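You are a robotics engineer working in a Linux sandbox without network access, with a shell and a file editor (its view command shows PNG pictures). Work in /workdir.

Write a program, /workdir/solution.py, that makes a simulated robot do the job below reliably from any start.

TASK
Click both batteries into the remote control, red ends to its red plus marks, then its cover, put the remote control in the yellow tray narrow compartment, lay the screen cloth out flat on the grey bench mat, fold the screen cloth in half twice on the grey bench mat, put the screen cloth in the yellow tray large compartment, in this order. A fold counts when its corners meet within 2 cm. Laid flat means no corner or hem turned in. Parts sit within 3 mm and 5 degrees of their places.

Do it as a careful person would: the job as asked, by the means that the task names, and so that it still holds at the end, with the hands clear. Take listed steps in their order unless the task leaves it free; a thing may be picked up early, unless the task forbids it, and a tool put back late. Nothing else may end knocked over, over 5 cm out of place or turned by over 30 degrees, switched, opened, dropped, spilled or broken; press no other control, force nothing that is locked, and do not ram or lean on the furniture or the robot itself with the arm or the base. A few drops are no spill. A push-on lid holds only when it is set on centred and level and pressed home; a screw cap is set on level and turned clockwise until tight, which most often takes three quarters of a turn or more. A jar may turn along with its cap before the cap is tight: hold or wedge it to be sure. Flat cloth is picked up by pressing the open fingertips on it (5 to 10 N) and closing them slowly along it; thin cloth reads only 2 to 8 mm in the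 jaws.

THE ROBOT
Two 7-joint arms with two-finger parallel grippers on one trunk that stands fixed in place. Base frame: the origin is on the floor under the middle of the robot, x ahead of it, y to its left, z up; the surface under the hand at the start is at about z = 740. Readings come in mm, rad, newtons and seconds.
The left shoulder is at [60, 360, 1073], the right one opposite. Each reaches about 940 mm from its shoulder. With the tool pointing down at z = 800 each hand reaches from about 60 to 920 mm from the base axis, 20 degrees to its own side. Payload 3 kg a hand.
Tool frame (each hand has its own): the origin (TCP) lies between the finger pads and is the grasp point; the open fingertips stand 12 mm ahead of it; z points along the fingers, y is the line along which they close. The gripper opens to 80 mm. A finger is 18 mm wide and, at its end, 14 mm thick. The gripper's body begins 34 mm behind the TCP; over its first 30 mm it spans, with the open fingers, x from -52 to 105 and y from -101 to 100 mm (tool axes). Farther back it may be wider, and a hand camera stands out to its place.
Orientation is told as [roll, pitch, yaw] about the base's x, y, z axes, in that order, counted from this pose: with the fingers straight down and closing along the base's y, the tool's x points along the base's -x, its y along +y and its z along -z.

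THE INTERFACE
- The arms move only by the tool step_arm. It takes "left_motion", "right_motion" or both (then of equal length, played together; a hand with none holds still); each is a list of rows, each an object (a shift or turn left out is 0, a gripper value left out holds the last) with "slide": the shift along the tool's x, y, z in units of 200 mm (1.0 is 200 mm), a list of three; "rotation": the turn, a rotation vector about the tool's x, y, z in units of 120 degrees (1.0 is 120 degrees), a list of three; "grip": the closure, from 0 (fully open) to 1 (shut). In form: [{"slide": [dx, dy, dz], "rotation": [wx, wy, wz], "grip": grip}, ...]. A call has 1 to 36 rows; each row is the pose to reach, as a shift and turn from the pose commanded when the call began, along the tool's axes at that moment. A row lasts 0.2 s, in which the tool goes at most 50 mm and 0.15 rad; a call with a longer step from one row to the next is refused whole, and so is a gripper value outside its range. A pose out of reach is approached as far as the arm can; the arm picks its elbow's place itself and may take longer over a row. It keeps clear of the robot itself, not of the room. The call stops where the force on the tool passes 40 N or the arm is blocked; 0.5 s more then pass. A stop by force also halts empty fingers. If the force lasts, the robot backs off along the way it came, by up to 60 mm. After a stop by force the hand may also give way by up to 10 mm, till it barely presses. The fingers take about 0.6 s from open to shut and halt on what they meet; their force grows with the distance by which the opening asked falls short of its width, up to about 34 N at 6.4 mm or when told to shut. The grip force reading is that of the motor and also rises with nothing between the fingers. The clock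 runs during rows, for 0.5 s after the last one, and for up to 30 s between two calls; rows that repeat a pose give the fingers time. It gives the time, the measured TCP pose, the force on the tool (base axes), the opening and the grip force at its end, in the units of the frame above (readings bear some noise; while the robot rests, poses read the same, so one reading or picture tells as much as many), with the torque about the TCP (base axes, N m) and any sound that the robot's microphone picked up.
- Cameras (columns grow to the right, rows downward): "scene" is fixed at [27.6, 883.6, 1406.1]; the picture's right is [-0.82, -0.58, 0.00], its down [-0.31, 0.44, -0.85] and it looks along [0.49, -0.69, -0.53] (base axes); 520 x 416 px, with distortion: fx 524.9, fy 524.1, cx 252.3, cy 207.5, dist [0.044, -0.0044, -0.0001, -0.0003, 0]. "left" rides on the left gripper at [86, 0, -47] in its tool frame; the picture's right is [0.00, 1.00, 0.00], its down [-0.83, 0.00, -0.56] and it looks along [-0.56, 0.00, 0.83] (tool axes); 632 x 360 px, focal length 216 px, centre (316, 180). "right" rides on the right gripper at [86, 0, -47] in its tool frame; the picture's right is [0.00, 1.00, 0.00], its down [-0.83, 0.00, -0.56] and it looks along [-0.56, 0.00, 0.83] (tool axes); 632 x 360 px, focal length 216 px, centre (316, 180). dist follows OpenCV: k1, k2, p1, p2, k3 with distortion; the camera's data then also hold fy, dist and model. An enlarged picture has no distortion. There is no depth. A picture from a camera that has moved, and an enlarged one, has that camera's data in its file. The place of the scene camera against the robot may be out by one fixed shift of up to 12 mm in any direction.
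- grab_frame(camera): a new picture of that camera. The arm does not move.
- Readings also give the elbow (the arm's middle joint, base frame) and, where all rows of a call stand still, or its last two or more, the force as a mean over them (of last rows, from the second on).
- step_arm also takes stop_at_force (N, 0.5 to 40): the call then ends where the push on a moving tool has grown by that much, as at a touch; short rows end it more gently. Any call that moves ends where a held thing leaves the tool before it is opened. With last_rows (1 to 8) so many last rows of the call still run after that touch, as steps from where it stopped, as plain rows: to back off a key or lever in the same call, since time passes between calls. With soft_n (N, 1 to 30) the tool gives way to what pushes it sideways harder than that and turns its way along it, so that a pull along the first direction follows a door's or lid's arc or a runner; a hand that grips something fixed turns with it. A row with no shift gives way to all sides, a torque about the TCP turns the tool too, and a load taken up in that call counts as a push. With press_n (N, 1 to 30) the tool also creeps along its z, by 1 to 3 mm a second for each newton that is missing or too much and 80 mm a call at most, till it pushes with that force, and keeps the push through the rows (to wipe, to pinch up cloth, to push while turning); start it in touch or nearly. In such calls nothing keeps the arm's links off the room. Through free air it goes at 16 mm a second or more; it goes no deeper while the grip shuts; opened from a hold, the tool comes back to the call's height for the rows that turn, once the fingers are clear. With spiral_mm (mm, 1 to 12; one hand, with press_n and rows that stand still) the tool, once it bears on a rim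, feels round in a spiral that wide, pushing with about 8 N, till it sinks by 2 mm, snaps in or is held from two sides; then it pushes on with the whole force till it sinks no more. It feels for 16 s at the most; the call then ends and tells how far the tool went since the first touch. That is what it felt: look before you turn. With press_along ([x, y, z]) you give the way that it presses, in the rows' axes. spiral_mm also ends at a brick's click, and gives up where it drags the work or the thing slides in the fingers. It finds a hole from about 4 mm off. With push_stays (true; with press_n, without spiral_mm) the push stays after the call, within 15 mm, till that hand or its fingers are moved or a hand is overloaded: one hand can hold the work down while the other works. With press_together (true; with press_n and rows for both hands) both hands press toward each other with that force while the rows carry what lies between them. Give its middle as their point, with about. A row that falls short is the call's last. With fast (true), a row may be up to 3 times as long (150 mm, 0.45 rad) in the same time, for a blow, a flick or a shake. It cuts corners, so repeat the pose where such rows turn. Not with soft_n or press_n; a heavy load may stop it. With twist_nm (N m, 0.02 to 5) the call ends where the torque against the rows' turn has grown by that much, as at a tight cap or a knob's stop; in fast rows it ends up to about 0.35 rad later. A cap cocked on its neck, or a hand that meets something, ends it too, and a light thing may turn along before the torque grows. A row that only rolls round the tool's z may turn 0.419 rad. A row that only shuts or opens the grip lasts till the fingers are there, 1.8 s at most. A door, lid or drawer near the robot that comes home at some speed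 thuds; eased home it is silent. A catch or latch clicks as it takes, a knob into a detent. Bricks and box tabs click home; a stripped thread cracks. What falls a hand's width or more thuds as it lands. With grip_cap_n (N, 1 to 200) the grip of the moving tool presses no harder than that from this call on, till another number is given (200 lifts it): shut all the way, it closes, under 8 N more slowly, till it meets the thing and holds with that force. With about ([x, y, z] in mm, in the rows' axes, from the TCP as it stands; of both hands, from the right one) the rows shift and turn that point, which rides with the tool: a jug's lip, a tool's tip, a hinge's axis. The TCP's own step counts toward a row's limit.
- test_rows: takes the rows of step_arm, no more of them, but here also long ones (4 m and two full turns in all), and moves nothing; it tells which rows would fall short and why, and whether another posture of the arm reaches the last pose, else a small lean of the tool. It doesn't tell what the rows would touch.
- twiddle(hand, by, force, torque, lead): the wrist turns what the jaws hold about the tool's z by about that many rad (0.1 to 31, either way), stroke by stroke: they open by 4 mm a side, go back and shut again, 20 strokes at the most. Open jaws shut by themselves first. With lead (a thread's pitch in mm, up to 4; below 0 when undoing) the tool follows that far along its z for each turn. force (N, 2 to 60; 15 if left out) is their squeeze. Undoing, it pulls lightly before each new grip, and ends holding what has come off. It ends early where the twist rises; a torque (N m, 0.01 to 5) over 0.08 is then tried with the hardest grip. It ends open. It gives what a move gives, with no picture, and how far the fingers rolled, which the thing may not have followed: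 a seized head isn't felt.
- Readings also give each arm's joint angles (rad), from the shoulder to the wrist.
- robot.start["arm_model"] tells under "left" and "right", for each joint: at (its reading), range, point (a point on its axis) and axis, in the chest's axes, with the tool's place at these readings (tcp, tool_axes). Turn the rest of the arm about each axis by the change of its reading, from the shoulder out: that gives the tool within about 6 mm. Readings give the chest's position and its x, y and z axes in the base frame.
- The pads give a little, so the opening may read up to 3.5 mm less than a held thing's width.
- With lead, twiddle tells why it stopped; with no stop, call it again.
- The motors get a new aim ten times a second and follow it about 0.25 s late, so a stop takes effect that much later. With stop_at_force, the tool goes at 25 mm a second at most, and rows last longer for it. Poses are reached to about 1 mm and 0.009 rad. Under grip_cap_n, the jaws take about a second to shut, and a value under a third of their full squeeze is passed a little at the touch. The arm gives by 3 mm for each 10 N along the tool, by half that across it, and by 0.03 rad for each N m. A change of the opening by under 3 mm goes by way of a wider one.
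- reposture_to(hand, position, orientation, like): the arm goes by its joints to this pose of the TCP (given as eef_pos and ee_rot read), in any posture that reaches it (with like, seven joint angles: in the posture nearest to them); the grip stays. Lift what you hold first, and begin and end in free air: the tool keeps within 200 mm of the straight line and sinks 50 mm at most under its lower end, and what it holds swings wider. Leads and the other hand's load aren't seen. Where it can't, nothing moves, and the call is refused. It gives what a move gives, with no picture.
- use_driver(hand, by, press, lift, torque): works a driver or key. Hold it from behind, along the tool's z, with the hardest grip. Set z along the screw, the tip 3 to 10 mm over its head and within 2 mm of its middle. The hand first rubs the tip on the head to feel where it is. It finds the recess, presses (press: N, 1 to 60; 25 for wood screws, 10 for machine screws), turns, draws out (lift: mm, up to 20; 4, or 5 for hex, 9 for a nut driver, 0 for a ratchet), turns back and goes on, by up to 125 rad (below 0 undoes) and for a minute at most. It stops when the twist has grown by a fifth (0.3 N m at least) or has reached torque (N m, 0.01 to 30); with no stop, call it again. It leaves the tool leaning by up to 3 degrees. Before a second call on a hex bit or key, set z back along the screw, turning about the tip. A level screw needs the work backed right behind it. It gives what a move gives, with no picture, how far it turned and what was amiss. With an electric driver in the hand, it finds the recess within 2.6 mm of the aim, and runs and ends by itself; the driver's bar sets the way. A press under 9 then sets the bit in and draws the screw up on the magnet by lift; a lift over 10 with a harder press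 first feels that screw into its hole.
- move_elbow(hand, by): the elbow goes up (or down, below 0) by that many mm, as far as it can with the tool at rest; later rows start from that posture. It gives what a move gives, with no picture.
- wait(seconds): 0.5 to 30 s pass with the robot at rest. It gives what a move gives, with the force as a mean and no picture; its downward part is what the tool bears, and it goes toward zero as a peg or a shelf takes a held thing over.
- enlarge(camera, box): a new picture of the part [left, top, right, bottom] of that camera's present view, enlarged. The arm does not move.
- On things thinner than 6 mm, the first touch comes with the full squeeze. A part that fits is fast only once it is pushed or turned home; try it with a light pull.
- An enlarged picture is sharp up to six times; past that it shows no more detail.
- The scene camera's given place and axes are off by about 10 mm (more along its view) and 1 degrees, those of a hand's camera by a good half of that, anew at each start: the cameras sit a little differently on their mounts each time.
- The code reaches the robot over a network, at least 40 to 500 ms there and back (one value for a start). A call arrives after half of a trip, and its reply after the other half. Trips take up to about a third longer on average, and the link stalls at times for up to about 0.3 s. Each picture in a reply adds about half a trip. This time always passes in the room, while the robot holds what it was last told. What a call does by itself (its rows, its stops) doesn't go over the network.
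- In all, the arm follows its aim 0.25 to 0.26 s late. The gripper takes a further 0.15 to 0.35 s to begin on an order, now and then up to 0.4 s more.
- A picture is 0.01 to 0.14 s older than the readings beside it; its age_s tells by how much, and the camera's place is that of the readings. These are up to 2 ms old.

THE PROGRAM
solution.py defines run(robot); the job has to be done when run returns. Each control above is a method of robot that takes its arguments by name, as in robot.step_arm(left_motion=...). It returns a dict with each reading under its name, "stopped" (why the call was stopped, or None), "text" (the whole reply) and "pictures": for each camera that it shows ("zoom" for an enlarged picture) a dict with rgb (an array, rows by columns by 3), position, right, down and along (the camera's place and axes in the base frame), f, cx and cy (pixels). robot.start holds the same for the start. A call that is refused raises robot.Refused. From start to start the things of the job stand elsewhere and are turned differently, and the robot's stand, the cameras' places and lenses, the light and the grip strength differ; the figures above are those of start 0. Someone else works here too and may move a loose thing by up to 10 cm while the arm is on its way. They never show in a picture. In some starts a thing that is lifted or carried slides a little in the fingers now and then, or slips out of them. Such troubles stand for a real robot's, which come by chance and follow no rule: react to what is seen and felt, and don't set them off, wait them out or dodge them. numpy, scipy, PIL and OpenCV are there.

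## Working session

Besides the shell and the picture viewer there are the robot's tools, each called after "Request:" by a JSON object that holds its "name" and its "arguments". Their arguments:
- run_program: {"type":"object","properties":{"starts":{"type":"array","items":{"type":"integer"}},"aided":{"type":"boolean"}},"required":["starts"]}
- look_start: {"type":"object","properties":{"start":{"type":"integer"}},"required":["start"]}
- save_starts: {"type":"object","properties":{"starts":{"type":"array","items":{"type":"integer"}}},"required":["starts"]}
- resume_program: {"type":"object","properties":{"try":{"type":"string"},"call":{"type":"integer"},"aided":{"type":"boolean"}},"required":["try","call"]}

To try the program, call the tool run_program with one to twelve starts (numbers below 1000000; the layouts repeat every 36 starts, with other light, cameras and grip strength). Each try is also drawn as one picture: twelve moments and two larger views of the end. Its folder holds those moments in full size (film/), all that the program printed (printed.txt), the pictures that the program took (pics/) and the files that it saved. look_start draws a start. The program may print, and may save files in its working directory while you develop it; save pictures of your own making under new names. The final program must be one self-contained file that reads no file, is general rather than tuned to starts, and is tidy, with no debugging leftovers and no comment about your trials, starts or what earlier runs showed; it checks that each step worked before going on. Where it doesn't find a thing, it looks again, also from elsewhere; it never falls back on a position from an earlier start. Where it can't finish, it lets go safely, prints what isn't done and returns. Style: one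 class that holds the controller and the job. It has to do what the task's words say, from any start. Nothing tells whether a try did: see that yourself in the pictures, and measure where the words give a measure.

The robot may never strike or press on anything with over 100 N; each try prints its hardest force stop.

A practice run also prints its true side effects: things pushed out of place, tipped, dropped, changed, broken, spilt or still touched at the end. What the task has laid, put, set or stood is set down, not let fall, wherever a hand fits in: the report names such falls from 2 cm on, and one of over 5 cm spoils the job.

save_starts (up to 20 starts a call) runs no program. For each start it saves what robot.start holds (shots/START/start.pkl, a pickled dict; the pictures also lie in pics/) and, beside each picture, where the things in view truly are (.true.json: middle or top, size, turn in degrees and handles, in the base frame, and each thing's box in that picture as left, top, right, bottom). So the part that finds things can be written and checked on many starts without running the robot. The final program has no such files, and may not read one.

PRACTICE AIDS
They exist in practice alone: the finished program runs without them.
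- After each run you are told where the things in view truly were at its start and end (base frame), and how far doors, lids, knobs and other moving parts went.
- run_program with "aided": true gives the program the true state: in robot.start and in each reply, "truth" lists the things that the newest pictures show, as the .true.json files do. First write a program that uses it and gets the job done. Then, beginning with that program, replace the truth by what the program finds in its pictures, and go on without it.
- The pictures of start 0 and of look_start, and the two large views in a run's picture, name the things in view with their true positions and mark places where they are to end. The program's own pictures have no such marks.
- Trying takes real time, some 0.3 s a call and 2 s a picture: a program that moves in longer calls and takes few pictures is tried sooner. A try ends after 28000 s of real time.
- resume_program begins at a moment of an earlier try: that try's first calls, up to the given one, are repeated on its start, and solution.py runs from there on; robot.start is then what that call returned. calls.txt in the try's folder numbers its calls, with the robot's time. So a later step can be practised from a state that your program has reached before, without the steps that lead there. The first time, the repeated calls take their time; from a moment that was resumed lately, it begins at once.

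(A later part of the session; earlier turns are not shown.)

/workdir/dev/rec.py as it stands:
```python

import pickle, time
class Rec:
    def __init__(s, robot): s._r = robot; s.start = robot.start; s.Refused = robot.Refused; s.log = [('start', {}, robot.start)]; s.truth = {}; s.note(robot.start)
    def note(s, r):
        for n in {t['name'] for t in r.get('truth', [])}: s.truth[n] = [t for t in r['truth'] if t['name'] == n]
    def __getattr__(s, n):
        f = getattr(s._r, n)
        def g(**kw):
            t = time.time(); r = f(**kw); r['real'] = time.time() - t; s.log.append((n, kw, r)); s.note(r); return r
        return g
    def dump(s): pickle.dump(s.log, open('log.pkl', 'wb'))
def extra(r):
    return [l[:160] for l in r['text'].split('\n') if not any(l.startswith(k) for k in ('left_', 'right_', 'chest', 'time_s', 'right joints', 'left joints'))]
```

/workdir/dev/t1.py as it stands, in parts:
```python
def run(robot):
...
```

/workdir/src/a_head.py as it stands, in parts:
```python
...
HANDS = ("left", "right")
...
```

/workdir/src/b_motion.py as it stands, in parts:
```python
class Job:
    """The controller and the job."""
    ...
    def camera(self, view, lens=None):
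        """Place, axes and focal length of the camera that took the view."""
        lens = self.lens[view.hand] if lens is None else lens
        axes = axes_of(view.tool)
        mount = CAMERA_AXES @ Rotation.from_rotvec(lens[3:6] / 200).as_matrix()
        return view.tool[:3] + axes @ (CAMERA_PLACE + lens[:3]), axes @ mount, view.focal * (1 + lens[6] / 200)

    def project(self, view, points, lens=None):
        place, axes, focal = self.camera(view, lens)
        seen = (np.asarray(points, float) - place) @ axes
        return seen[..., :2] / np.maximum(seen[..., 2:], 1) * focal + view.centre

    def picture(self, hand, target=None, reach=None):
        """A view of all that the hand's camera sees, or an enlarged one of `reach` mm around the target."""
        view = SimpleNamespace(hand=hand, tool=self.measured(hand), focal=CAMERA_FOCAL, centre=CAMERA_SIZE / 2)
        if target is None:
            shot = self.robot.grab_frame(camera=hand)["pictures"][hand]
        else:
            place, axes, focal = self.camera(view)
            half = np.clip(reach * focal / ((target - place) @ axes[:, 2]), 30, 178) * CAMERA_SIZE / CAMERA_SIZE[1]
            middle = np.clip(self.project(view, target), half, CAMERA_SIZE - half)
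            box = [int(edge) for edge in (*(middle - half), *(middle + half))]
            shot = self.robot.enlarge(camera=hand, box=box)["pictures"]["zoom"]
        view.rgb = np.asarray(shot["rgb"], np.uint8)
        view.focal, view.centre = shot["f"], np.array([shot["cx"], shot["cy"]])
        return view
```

Request:
{"name": "run_program", "arguments": {"starts": [0,20,22,31,33,7], "aided": true}}

```text
start 0: the program ran to its end; ended at 35 s after 25 calls; force stops 0; side effects: none; picture: runs/029_start0/film.png
truly, at the start (base frame, mm): remote control middle [347.0, -201.0, 761.0], turned 64.0 degrees; battery middle [432.0, -175.0, 755.0], turned 64.0 degrees; battery middle [464.0, -191.0, 755.0], turned -116.0 degrees; battery cover middle [399.0, -281.0, 757.0], turned 58.0 degrees; yellow tray narrow compartment top [576.0, 400.0, 744.0], turned -78.0 degrees; screen cloth middle [505.0, 73.0, 753.0], its own corners [[396.0, -41.0, 741.0], [606.0, -24.0, 741.0], [606.0, 174.0, 743.0], [389.0, 161.0, 742.0]], 43% lying open; grey bench mat top [480.0, 111.0, 740.0], turned 0.0 degrees; yellow tray large compartment top [426.0, 368.0, 744.0], turned -78.0 degrees; red loom middle [570.0, -436.0, 743.0]; remote board middle [385.0, -219.0, 745.0], turned -26.0 degrees; yellow loom middle [670.0, -436.0, 743.0]; red plug middle [547.0, -518.0, 745.0], turned -85.0 degrees; red plug middle [593.0, -518.0, 745.0], turned -95.0 degrees; yellow plug middle [647.0, -518.0, 745.0], turned -76.0 degrees; yellow tray middle [469.0, 378.0, 752.0], turned -78.0 degrees; yellow plug middle [693.0, -518.0, 745.0], turned -109.0 degrees
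truly, at the end (base frame, mm): remote control middle [347.0, -201.0, 761.0], turned 64.0 degrees; battery middle [432.0, -175.0, 755.0], turned 64.0 degrees; battery middle [464.0, -191.0, 755.0], turned -116.0 degrees; battery cover middle [399.0, -281.0, 757.0], turned 58.0 degrees; yellow tray narrow compartment top [576.0, 400.0, 744.0], turned -78.0 degrees; screen cloth middle [505.0, 73.0, 753.0], its own corners [[396.0, -41.0, 741.0], [606.0, -24.0, 741.0], [606.0, 174.0, 743.0], [389.0, 161.0, 742.0]], 43% lying open; grey bench mat top [480.0, 111.0, 740.0], turned 0.0 degrees; yellow tray large compartment top [426.0, 368.0, 744.0], turned -78.0 degrees; red loom middle [570.0, -436.0, 743.0]; red plug middle [547.0, -518.0, 745.0], turned -85.0 degrees; red plug middle [593.0, -518.0, 745.0], turned -95.0 degrees; remote board middle [385.0, -219.0, 745.0], turned -26.0 degrees; yellow plug middle [647.0, -518.0, 745.0], turned -76.0 degrees; yellow loom middle [670.0, -436.0, 743.0]; yellow plug middle [693.0, -518.0, 745.0], turned -109.0 degrees; yellow tray middle [469.0, 378.0, 752.0], turned -78.0 degrees
left 0 0.95 ['left hand out of reach, approached as far as the arm can: row 9 (row 9: the arm is stretched; short by 7.0 mm and 0.087 rad)']
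real 48 19:57:04

start 20: the program ran to its end; ended at 36 s after 25 calls; force stops 0; side effects: none; picture: runs/029_start20/film.png
truly, at the start (base frame, mm): remote control middle [413.0, -119.0, 772.0], turned 43.0 degrees; battery middle [494.0, -134.0, 755.0], turned 32.0 degrees; battery middle [513.0, -164.0, 755.0], turned -148.0 degrees; battery cover middle [410.0, -207.0, 757.0], turned 26.0 degrees; yellow tray narrow compartment top [611.0, 450.0, 744.0], turned -71.0 degrees; screen cloth middle [447.0, 41.0, 753.0], its own corners [[360.0, -87.0, 741.0], [561.0, -40.0, 741.0], [533.0, 156.0, 744.0], [320.0, 112.0, 742.0]], 42% lying open; grey bench mat top [480.0, 111.0, 740.0], turned 0.0 degrees; yellow tray large compartment top [466.0, 399.0, 744.0], turned -71.0 degrees; yellow tray middle [508.0, 414.0, 752.0], turned -71.0 degrees; remote board middle [431.0, -146.0, 746.0], turned -58.0 degrees; red loom middle [570.0, -436.0, 743.0]; yellow loom middle [670.0, -436.0, 743.0]; red plug middle [547.0, -518.0, 745.0], turned -85.0 degrees; pilot bulb middle [550.0, 610.0, 765.0], turned -90.0 degrees
truly, at the end (base frame, mm): remote control middle [413.0, -119.0, 772.0], turned 43.0 degrees; battery middle [494.0, -134.0, 755.0], turned 32.0 degrees; battery middle [513.0, -164.0, 755.0], turned -148.0 degrees; battery cover middle [410.0, -207.0, 757.0], turned 26.0 degrees; yellow tray narrow compartment top [611.0, 450.0, 744.0], turned -71.0 degrees; screen cloth middle [447.0, 41.0, 753.0], its own corners [[360.0, -87.0, 741.0], [561.0, -40.0, 741.0], [533.0, 156.0, 744.0], [320.0, 112.0, 742.0]], 42% lying open; grey bench mat top [480.0, 111.0, 740.0], turned 0.0 degrees; yellow tray large compartment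 top [466.0, 399.0, 744.0], turned -71.0 degrees; remote board middle [431.0, -146.0, 746.0], turned -58.0 degrees; red loom middle [570.0, -436.0, 743.0]; red plug middle [547.0, -518.0, 745.0], turned -85.0 degrees; red plug middle [593.0, -518.0, 745.0], turned -95.0 degrees; yellow plug middle [647.0, -518.0, 745.0], turned -76.0 degrees; yellow loom middle [670.0, -436.0, 743.0]; yellow plug middle [693.0, -518.0, 745.0], turned -109.0 degrees; yellow tray middle [508.0, 414.0, 752.0], turned -71.0 degrees
real 46 19:57:01

start 22: the program ran to its end; ended at 38 s after 25 calls; force stops 0; side effects: none; picture: runs/029_start22/film.png
truly, at the start (base frame, mm): remote control middle [511.0, 41.0, 762.0], turned -18.0 degrees; battery middle [547.0, -39.0, 755.0], turned -19.0 degrees; battery middle [535.0, -73.0, 755.0], turned 161.0 degrees; battery cover middle [437.0, -20.0, 757.0], turned -25.0 degrees; yellow tray narrow compartment top [581.0, 542.0, 744.0], turned -76.0 degrees; screen cloth middle [487.0, 172.0, 754.0], its own corners [[381.0, 55.0, 743.0], [590.0, 77.0, 741.0], [587.0, 278.0, 744.0], [368.0, 259.0, 742.0]], 44% lying open; grey bench mat top [480.0, 210.0, 740.0], turned 0.0 degrees; yellow tray large compartment top [432.0, 504.0, 744.0], turned -76.0 degrees; remote board middle [497.0, 2.0, 745.0], turned -109.0 degrees; red loom middle [570.0, -336.0, 743.0]; yellow tray middle [475.0, 515.0, 752.0], turned -76.0 degrees; yellow loom middle [670.0, -336.0, 743.0]
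truly, at the end (base frame, mm): remote control middle [511.0, 41.0, 762.0], turned -18.0 degrees; battery middle [547.0, -39.0, 755.0], turned -19.0 degrees; battery middle [535.0, -73.0, 755.0], turned 161.0 degrees; battery cover middle [437.0, -20.0, 757.0], turned -25.0 degrees; yellow tray narrow compartment top [581.0, 542.0, 744.0], turned -76.0 degrees; screen cloth middle [487.0, 172.0, 754.0], its own corners [[381.0, 55.0, 743.0], [590.0, 77.0, 741.0], [587.0, 278.0, 744.0], [368.0, 259.0, 742.0]], 44% lying open; grey bench mat top [480.0, 210.0, 740.0], turned 0.0 degrees; yellow tray large compartment top [432.0, 504.0, 744.0], turned -76.0 degrees; remote board middle [497.0, 2.0, 745.0], turned -109.0 degrees; red plug middle [547.0, -418.0, 745.0], turned -85.0 degrees; red plug middle [593.0, -418.0, 745.0], turned -95.0 degrees; red loom middle [570.0, -336.0, 743.0]; yellow plug middle [647.0, -418.0, 745.0], turned -76.0 degrees; yellow loom middle [670.0, -336.0, 743.0]; yellow plug middle [693.0, -418.0, 745.0], turned -109.0 degrees; yellow tray middle [475.0, 515.0, 752.0], turned -76.0 degrees
right 0 0.95 ['right hand out of reach, approached as far as the arm can: row 7 (row 7: the arm is stretched; short by 8.0 mm and 0.105 rad)']
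real 46 19:57:00

start 31: the program ran to its end; ended at 38 s after 25 calls; force stops 0; side effects: none; picture: runs/029_start31/film.png
truly, at the start (base frame, mm): remote control middle [446.0, -407.0, 761.0], turned -122.0 degrees; battery middle [360.0, -424.0, 755.0], turned -122.0 degrees; battery middle [329.0, -404.0, 755.0], turned 58.0 degrees; battery cover middle [404.0, -321.0, 757.0], turned -128.0 degrees; yellow tray narrow compartment top [628.0, 348.0, 744.0], turned -70.0 degrees; screen cloth middle [531.0, -23.0, 753.0], its own corners [[419.0, -133.0, 741.0], [629.0, -123.0, 741.0], [636.0, 75.0, 744.0], [418.0, 70.0, 742.0]], 44% lying open; grey bench mat top [480.0, 10.0, 740.0], turned 0.0 degrees; yellow tray large compartment top [485.0, 295.0, 744.0], turned -70.0 degrees; remote board middle [411.0, -385.0, 745.0], turned 148.0 degrees; red loom middle [570.0, -536.0, 743.0]; red plug middle [547.0, -618.0, 745.0], turned -85.0 degrees; red plug middle [593.0, -618.0, 745.0], turned -95.0 degrees; yellow loom middle [670.0, -536.0, 743.0]; yellow plug middle [647.0, -618.0, 745.0], turned -76.0 degrees; yellow plug middle [693.0, -618.0, 745.0], turned -109.0 degrees; yellow tray middle [526.0, 310.0, 752.0], turned -70.0 degrees
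truly, at the end (base frame, mm): remote control middle [446.0, -407.0, 761.0], turned -122.0 degrees; battery middle [360.0, -424.0, 755.0], turned -122.0 degrees; battery middle [329.0, -404.0, 755.0], turned 58.0 degrees; battery cover middle [404.0, -321.0, 757.0], turned -128.0 degrees; yellow tray narrow compartment top [628.0, 348.0, 744.0], turned -70.0 degrees; screen cloth middle [531.0, -23.0, 753.0], its own corners [[419.0, -133.0, 741.0], [629.0, -123.0, 741.0], [636.0, 75.0, 744.0], [418.0, 70.0, 742.0]], 44% lying open; grey bench mat top [480.0, 10.0, 740.0], turned 0.0 degrees; yellow tray large compartment top [485.0, 295.0, 744.0], turned -70.0 degrees; remote board middle [411.0, -385.0, 745.0], turned 148.0 degrees; red loom middle [570.0, -536.0, 743.0]; red plug middle [547.0, -618.0, 745.0], turned -85.0 degrees; red plug middle [593.0, -618.0, 745.0], turned -95.0 degrees; yellow loom middle [670.0, -536.0, 743.0]; yellow plug middle [647.0, -618.0, 745.0], turned -76.0 degrees; yellow tray middle [526.0, 310.0, 752.0], turned -70.0 degrees; yellow plug middle [693.0, -618.0, 745.0], turned -109.0 degrees
left 0 0.95 ['left hand out of reach, approached as far as the arm can: row 5 (row 5: the arm is stretched; short by 9.0 mm and 0.105 rad)']
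real 49 19:57:02

start 33: the program ran to its end; ended at 45 s after 25 calls; force stops 0; side effects: none; picture: runs/029_start33/film.png
truly, at the start (base frame, mm): remote control middle [435.0, -72.0, 763.0], turned 58.0 degrees; battery middle [510.0, -51.0, 755.0], turned 56.0 degrees; battery middle [540.0, -71.0, 755.0], turned -124.0 degrees; battery cover middle [465.0, -153.0, 757.0], turned 51.0 degrees; yellow tray narrow compartment top [660.0, 404.0, 744.0], turned -72.0 degrees; screen cloth middle [521.0, 71.0, 753.0], its own corners [[422.0, -55.0, 749.0], [629.0, -21.0, 741.0], [615.0, 182.0, 743.0], [398.0, 151.0, 742.0]], 44% lying open; grey bench mat top [480.0, 111.0, 740.0], turned 0.0 degrees; yellow tray large compartment top [514.0, 356.0, 744.0], turned -72.0 degrees; remote board middle [458.0, -89.0, 745.0], turned -33.0 degrees; yellow tray middle [556.0, 370.0, 752.0], turned -72.0 degrees; red loom middle [570.0, -436.0, 743.0]; yellow loom middle [670.0, -436.0, 743.0]; red plug middle [547.0, -518.0, 745.0], turned -85.0 degrees; red plug middle [593.0, -518.0, 745.0], turned -95.0 degrees; yellow plug middle [647.0, -518.0, 745.0], turned -76.0 degrees
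truly, at the end (base frame, mm): remote control middle [435.0, -72.0, 763.0], turned 58.0 degrees; battery middle [510.0, -51.0, 755.0], turned 56.0 degrees; battery middle [540.0, -71.0, 755.0], turned -124.0 degrees; battery cover middle [465.0, -153.0, 757.0], turned 51.0 degrees; yellow tray narrow compartment top [660.0, 404.0, 744.0], turned -72.0 degrees; screen cloth middle [521.0, 71.0, 753.0], its own corners [[422.0, -55.0, 749.0], [629.0, -21.0, 741.0], [615.0, 182.0, 743.0], [398.0, 151.0, 742.0]], 44% lying open; grey bench mat top [480.0, 111.0, 740.0], turned 0.0 degrees; yellow tray large compartment top [514.0, 356.0, 744.0], turned -72.0 degrees; remote board middle [458.0, -89.0, 745.0], turned -33.0 degrees; red loom middle [570.0, -436.0, 743.0]; red plug middle [547.0, -518.0, 745.0], turned -85.0 degrees; red plug middle [593.0, -518.0, 745.0], turned -95.0 degrees; yellow plug middle [647.0, -518.0, 745.0], turned -76.0 degrees; yellow loom middle [670.0, -436.0, 743.0]; yellow tray middle [556.0, 370.0, 752.0], turned -72.0 degrees; yellow plug middle [693.0, -518.0, 745.0], turned -109.0 degrees
left 0 0.95 ['left hand out of reach, approached as far as the arm can: row 8 (row 8: the arm is stretched; short by 6.0 mm and 0.07 rad)']
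real 54 19:57:07

start 7: the program ran to its end; ended at 39 s after 25 calls; force stops 0; side effects: none; picture: runs/029_start7/film.png
truly, at the start (base frame, mm): remote control middle [591.0, -170.0, 761.0], turned -130.0 degrees; battery middle [503.0, -175.0, 755.0], turned -130.0 degrees; battery middle [475.0, -152.0, 755.0], turned 50.0 degrees; battery cover middle [560.0, -79.0, 757.0], turned -136.0 degrees; yellow tray narrow compartment top [719.0, 390.0, 744.0], turned -90.0 degrees; screen cloth middle [534.0, 93.0, 753.0], its own corners [[439.0, -32.0, 741.0], [646.0, 8.0, 741.0], [624.0, 205.0, 744.0], [409.0, 168.0, 742.0]], 42% lying open; grey bench mat top [530.0, 60.0, 740.0], turned 0.0 degrees; yellow tray large compartment top [566.0, 391.0, 744.0], turned -90.0 degrees; remote board middle [559.0, -143.0, 745.0], turned 140.0 degrees; red loom middle [620.0, -486.0, 743.0]; yellow tray middle [610.0, 391.0, 752.0], turned -90.0 degrees; yellow loom middle [720.0, -486.0, 743.0]; red plug middle [597.0, -568.0, 745.0], turned -85.0 degrees; red plug middle [643.0, -568.0, 745.0], turned -95.0 degrees; yellow plug middle [697.0, -568.0, 745.0], turned -76.0 degrees; yellow plug middle [743.0, -568.0, 745.0], turned -109.0 degrees
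truly, at the end (base frame, mm): remote control middle [591.0, -170.0, 761.0], turned -130.0 degrees; battery middle [503.0, -175.0, 755.0], turned -130.0 degrees; battery middle [475.0, -152.0, 755.0], turned 50.0 degrees; battery cover middle [560.0, -79.0, 757.0], turned -136.0 degrees; yellow tray narrow compartment top [719.0, 390.0, 744.0], turned -90.0 degrees; screen cloth middle [534.0, 93.0, 753.0], its own corners [[439.0, -32.0, 741.0], [646.0, 8.0, 741.0], [624.0, 205.0, 744.0], [409.0, 168.0, 742.0]], 42% lying open; grey bench mat top [530.0, 60.0, 740.0], turned 0.0 degrees; yellow tray large compartment top [566.0, 391.0, 744.0], turned -90.0 degrees; remote board middle [559.0, -143.0, 745.0], turned 140.0 degrees; red loom middle [620.0, -486.0, 743.0]; red plug middle [597.0, -568.0, 745.0], turned -85.0 degrees; yellow tray middle [610.0, 391.0, 752.0], turned -90.0 degrees; red plug middle [643.0, -568.0, 745.0], turned -95.0 degrees; yellow loom middle [720.0, -486.0, 743.0]; yellow plug middle [697.0, -568.0, 745.0], turned -76.0 degrees; yellow plug middle [743.0, -568.0, 745.0], turned -109.0 degrees
right 0 0.95 ['right hand out of reach, approached as far as the arm can: row 8 (row 8: the arm is stretched; short by 6.0 mm and 0.087 rad)']
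left 0 0.95 ['left hand out of reach, approached as far as the arm can: row 8 (row 8: the arm is stretched; short by 7.0 mm and 0.07 rad)']
real 50 19:57:03
```

```bash
cd /workdir
cat > dev/ld.py <<'EOF'
import sys, pickle, glob, numpy as np, cv2
src=''.join(open(f).read() for f in sorted(glob.glob('/workdir/src/*.py')))
exec(src.split('\ndef run(robot)')[0])
def mk():
    st=pickle.load(open('/workdir/shots/0/start.pkl','rb'))
    return Job(SimpleNamespace(start=st))
def sheet(ims,cols,scale=1,name='/workdir/v/a.png'):
    ims=[cv2.resize(np.dstack([i]*3) if i.ndim==2 else i,None,fx=scale,fy=scale,interpolation=cv2.INTER_AREA) for i in ims]
    h=max(i.shape[0] for i in ims); w=max(i.shape[1] for i in ims); rows=-(-len(ims)//cols)
    S=np.zeros((rows*h,cols*w,3),np.uint8)
    for k,i in enumerate(ims): S[k//cols*h:k//cols*h+i.shape[0],k%cols*w:k%cols*w+i.shape[1]]=i
    cv2.imwrite(name,S[:,:,::-1])
EOF
python3 - <<'EOF'
exec(open('dev/ld.py').read())
ims=[]
for s in (0,20,22,31,33,7):
    V,T=pickle.load(open(f'runs/029_start{s}/views.pkl','rb'))
    ims+=[V['right'][0].rgb,V['left'][0].rgb,V['right'][1].rgb,V['left'][2].rgb]
sheet(ims,4,.75)
EOF
```

```text
(no output)
```

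View /workdir/v/a.png

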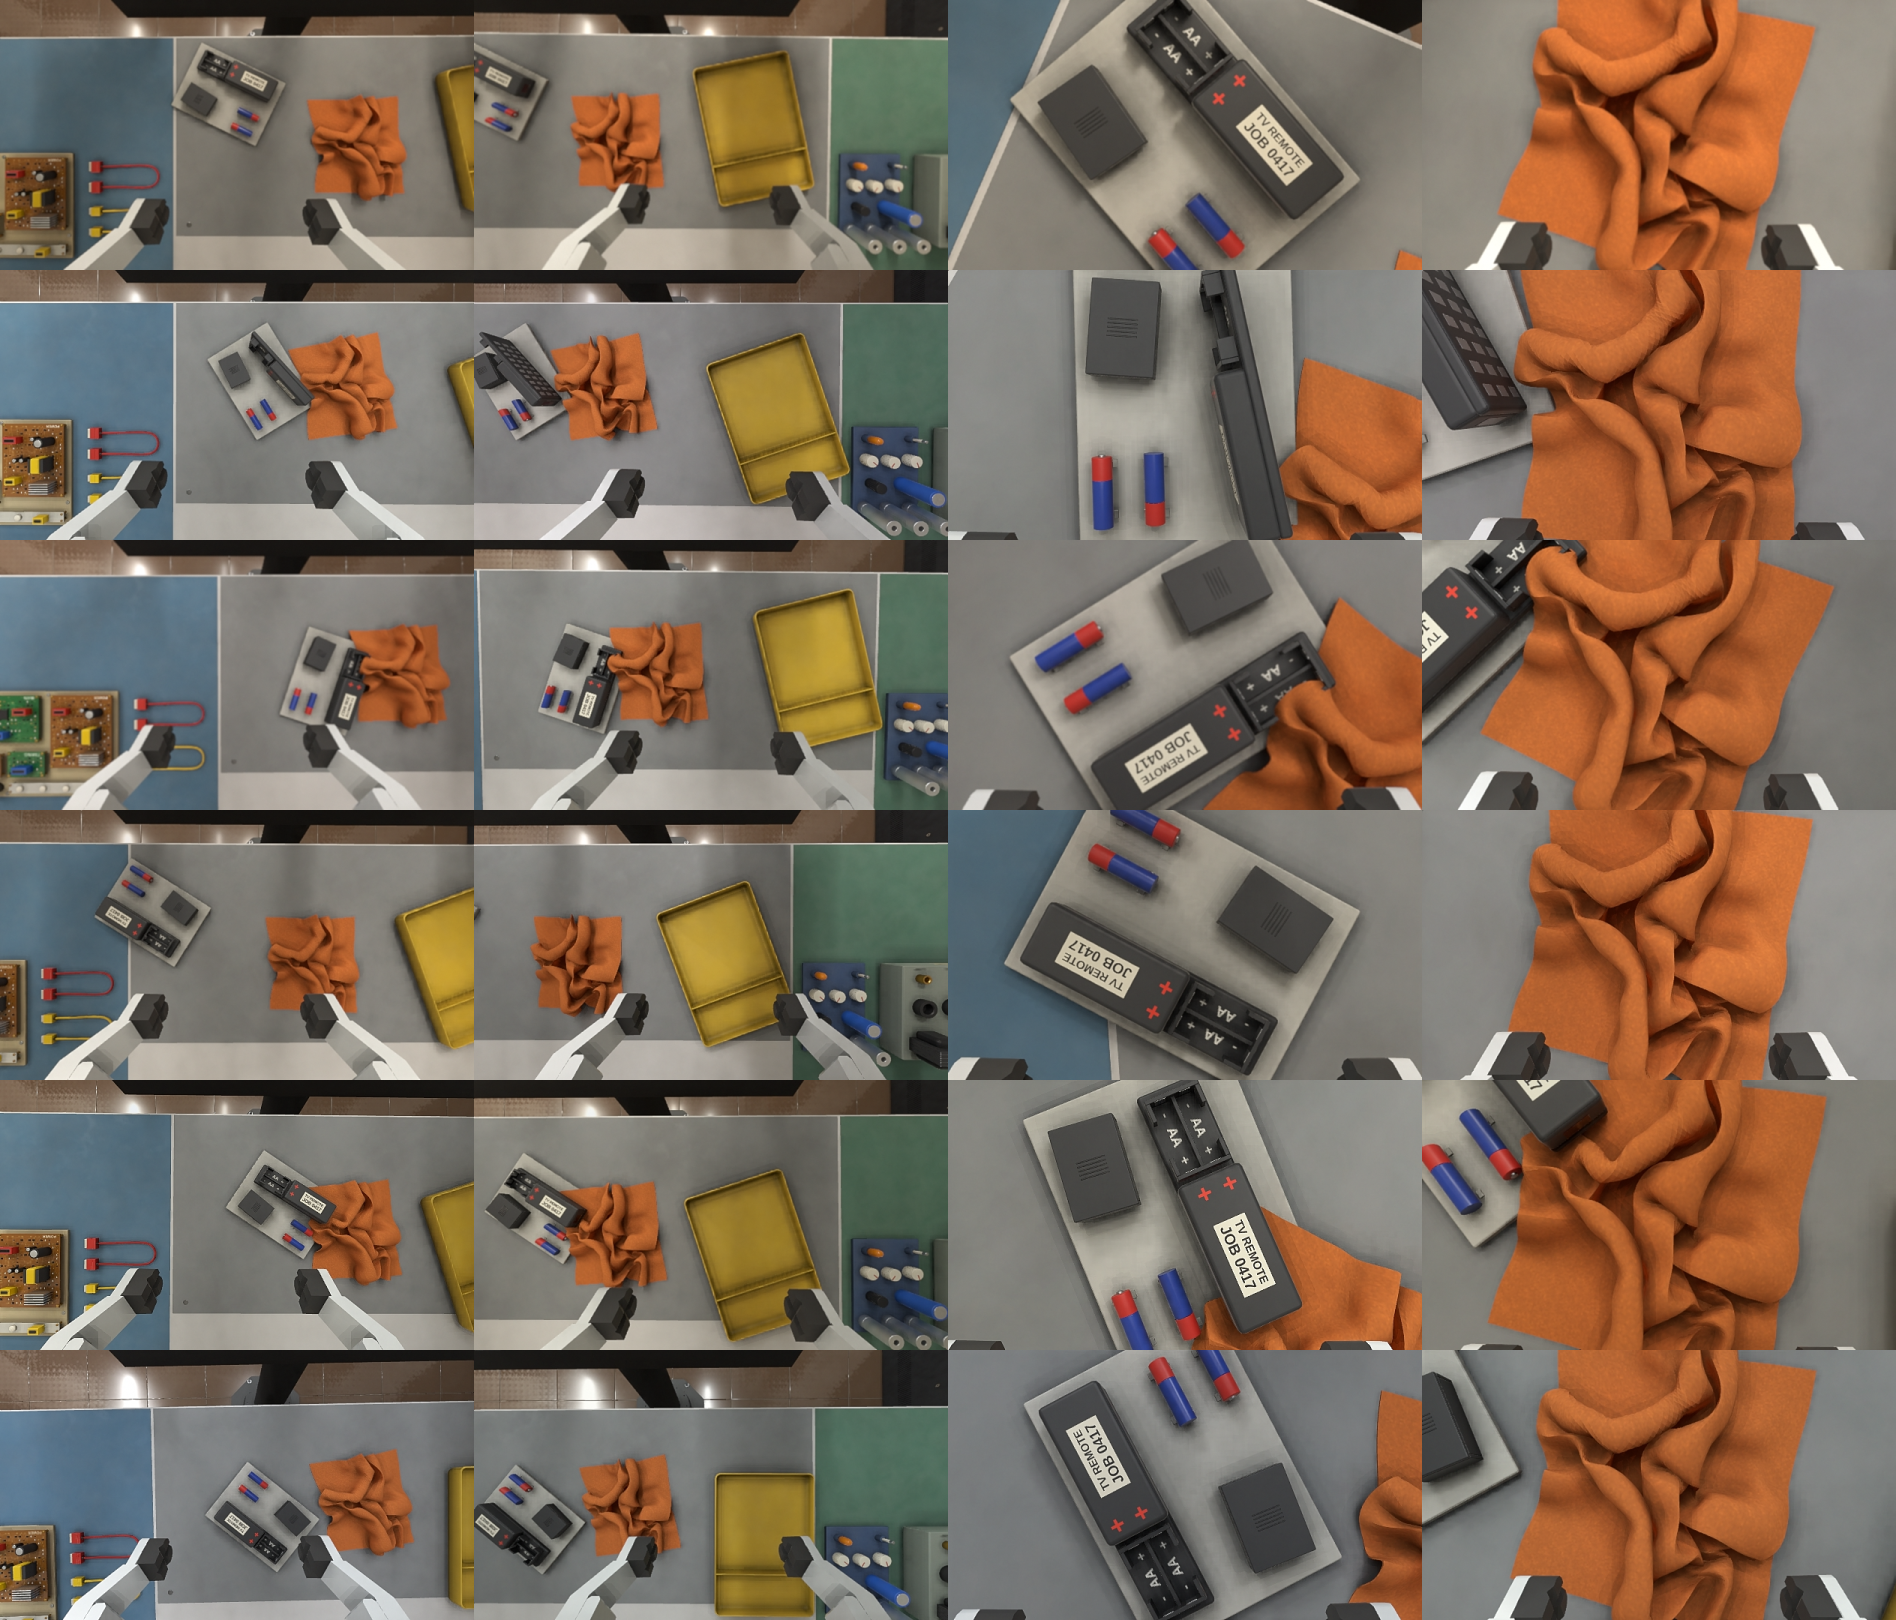

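```bash
cd /workdir; python3 - <<'EOF'
s=open('src/b_motion.py').read()
s=s.replace('np.array([shot["cx"], shot["cy"]])\n','np.array([shot["cx"], shot["cy"]]) - 0.5\n')
s+='''    def rays(self, view, pixels, lens=None):
        place, axes, focal = self.camera(view, lens)
        flat = (np.asarray(pixels, float) - view.centre) / focal
        ways = flat @ axes[:, :2].T + axes[:, 2]
        return place, ways / np.linalg.norm(ways, axis=-1, keepdims=True)

    def locate(self, view, pixels, z):
        """Where the pixels lie on the level plane at height z."""
        place, ways = self.rays(view, pixels)
        return (place + ways * (z - place[2]) / ways[..., 2:])[..., :2]

    def triangulate(self, views, pixels, seen, lens=None):
        """The points seen at pixels[view, point], and how far each ray passes by its point."""
        places, ways = map(np.array, zip(*(self.rays(view, row, lens) for view, row in zip(views, pixels))))
        across = (np.eye(3) - ways[..., :, None] * ways[..., None, :]) * seen[..., None, None]
        points = np.linalg.solve(across.sum(0) + 1e-9 * np.eye(3),
                                 np.einsum("vpij,vj->pi", across, places)[..., None])[..., 0]
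        return points, np.einsum("vpij,vpj->vpi", across, points - places[:, None])

    def fit_lens(self, views):
        """The camera's errors of mounting and focal length, from details matched between the views."""
        sift = cv2.SIFT_create(contrastThreshold=0.008, enable_precise_upscale=True)
        found = [sift.detectAndCompute(cv2.cvtColor(view.rgb, cv2.COLOR_RGB2GRAY), None) for view in views]
        if min(len(spots) for spots, _ in found) < 10:
            return None
        pixels = np.zeros((len(views), len(found[0][0]), 2))
        seen = np.zeros(pixels.shape[:2], bool)
        for index, (spots, looks) in enumerate(found):
            for best, second in cv2.BFMatcher().knnMatch(found[0][1], looks, k=2):
                if best.distance < 0.75 * second.distance:
                    pixels[index, best.queryIdx] = spots[best.trainIdx].pt
                    seen[index, best.queryIdx] = True
        lens, used = np.zeros(7), None
        for limit in (6.0, 2.0, 0.8, 0.4):
            used = seen.copy()
            for index in range(1, len(views)):
                pair = [0, index]
                points, misses = self.triangulate([views[0], views[index]], pixels[pair], seen[pair], lens)
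                used[index] &= (np.linalg.norm(misses[0], axis=-1) < limit) & (np.abs(points[:, 2] - 765) < 45)
            used &= np.linalg.norm(self.triangulate(views, pixels, used, lens)[1], axis=-1).max(0) < 1.5 * limit
            if used[1:].sum(1).min() < 6:
                return None
            tracks = used.sum(0) > 1
            lens = least_squares(
                lambda guess: np.r_[self.triangulate(views, pixels[:, tracks], used[:, tracks], guess)[1].ravel(),
                                    0.02 * guess], lens, loss="soft_l1", f_scale=limit / 4).x
        self.debug = used.sum(1)
        return lens

'''
open('src/b_motion.py','w').write(s)
EOF
cat > dev/o1.py <<'EOF'
exec(open('/workdir/dev/ld.py').read())
import time
for s in (0,20,22,31,33,7):
    V,T=pickle.load(open(f'runs/029_start{s}/views.pkl','rb')); j=mk()
    for h in HANDS:
        for v in V[h]: v.centre=v.centre-.5
        t=time.time(); l=j.fit_lens(V[h][1:]); print(s,h,None if l is None else l.round(2),getattr(j,'debug',0),round(time.time()-t,1))
        if l is None: continue
        j.lens[h]=l
        for sub in ([1,2,3,4],[1,2,4,5]):
            l2=j.fit_lens([V[h][i] for i in sub])
            if l2 is not None:
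                v=V[h][1]; P=np.r_[j.locate(v,v.centre,750),750]; px=j.project(v,P,l2); print('     sub',l2.round(2),'shift at target',(j.locate(v,px,750)-P[:2]).round(2))
EOF
python3 dev/o1.py
```

```text
0 left [ 4.21  1.37 -5.57 -2.77 -0.41 -0.65 10.75] [670 160  65 172  52] 0.7
     sub [ 1.56000e+00  5.13000e+00 -2.65000e+00 -9.70000e-01 -5.17000e+00
  7.02300e+01  1.10488e+03] shift at target [22.82 12.05]
     sub [ 4.04  1.62 -5.68 -2.59 -0.61 -3.34  9.5 ] shift at target [ 0.02 -0.02]
0 right [  -1.15   -5.84   11.34   -7.84    4.18 -129.77 1122.83] [794 180  52 203  82] 0.9
     sub [  -2.85   -6.11   14.53   -9.36    2.33 -213.34 1024.42] shift at target [-0.2   0.24]
     sub [  -2.33   -5.86   13.05   -7.45    4.83 -100.84 1020.5 ] shift at target [0.12 0.01]
20 left [-3.84 -0.08  9.75 -1.15 -3.4  -1.64  8.22] [1682  296  110  230  139] 1.0
     sub [-7.49000e+00 -1.55000e+00  1.38300e+01 -1.81000e+00  1.76000e+00
 -1.29900e+01  1.87514e+03] shift at target [-45.82 -28.29]
     sub [-3.38000e+00 -1.58000e+00  7.79000e+00 -1.64000e+00  1.84000e+00
  5.50000e+00  1.89347e+03] shift at target [-41.88 -32.37]
20 right [-5.57  0.12  3.72 -0.26 -0.06  0.2  -1.09] [724  38  62  91  45] 0.6
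     sub [-5.34 -0.16  2.79  0.03  0.15  0.31  1.39] shift at target [0.02 0.02]
     sub [-6.43 -0.15  4.14  0.12  0.13 -0.04  0.22] shift at target [-0.01  0.02]
22 left [ 0.84  2.11 -0.07 -2.76  0.44 -1.9   2.64] [1728  314  127  221  125] 0.9
     sub [ 0.86  2.03 -0.08 -2.78  0.5  -1.4   3.11] shift at target [-0.    0.01]
     sub [-7.2900e+00  1.3000e-01  1.4830e+01 -3.7600e+00 -5.0000e-02  6.2450e+01
  1.9981e+03] shift at target [12.   37.92]
22 right [-0.3  -5.84 -5.72  0.88  4.53  6.24 14.57] [867 211  81 205 171] 0.7
     sub [-1.9100e+00 -2.1200e+00  4.1600e+00 -1.0000e-02  1.8100e+00  2.0762e+02
  7.6675e+02] shift at target [-3.37  8.95]
     sub [ 0.31 -6.12 -6.22  0.81  4.74 11.   18.42] shift at target [0.05 0.01]
31 left [  1.39   2.49 -13.37   1.93  -2.92   2.54  17.21] [1300  227  108  183  131] 0.8
     sub [  3.42   1.73 -16.24   1.25  -2.19   0.98  -4.69] shift at target [-0.69  0.36]
     sub [  2.74   2.97 -15.87   2.25  -3.43   6.49  24.52] shift at target [0.35 0.03]
31 right [ -5.09   7.41   2.29  -0.81  -8.6   69.03 697.47] [746 149  16 158   6] 0.8
     sub [-10.61   7.39   8.95   2.68  -7.99 -36.65 780.51] shift at target [ 0.16 -1.25]
     sub [ -4.59   7.18   4.12  -5.43  -7.98 174.64 364.62] shift at target [-1.07  0.2 ]
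33 left [-1.97  0.05 12.65 -0.85 -0.91 -0.36  2.81] [1414  211  120  195  119] 0.8
     sub [-2.04  0.04 12.57 -0.82 -0.89 -0.41  4.35] shift at target [-0.05  0.02]
     sub [-2.61 -0.43 13.14 -0.66 -0.44 -0.17  4.71] shift at target [-0.06 -0.09]
33 right None [1415  213  199  123] 0.5
7 left [ 2.9  -4.03 -7.41  1.26 -0.94  1.12  1.03] [1302  232   95  189  109] 0.7
     sub [ 2.54 -3.85 -7.33  1.53 -0.98  0.9   6.63] shift at target [ 0.03 -0.17]
     sub [ 2.27 -3.98 -6.41  1.23 -1.03  2.06 -1.11] shift at target [0.03 0.05]
7 right [ 2.55  3.36 -4.17 -2.31 -1.08  6.04 -5.89] [582 121  79 104  88] 0.5
     sub [ 1.16  2.68 -2.39 -2.06 -0.5   7.26  2.85] shift at target [ 0.25 -0.03]
     sub [ 2.72  3.2  -4.53 -2.25 -0.96  6.57 -5.77] shift at target [ 0.01 -0.01]
```

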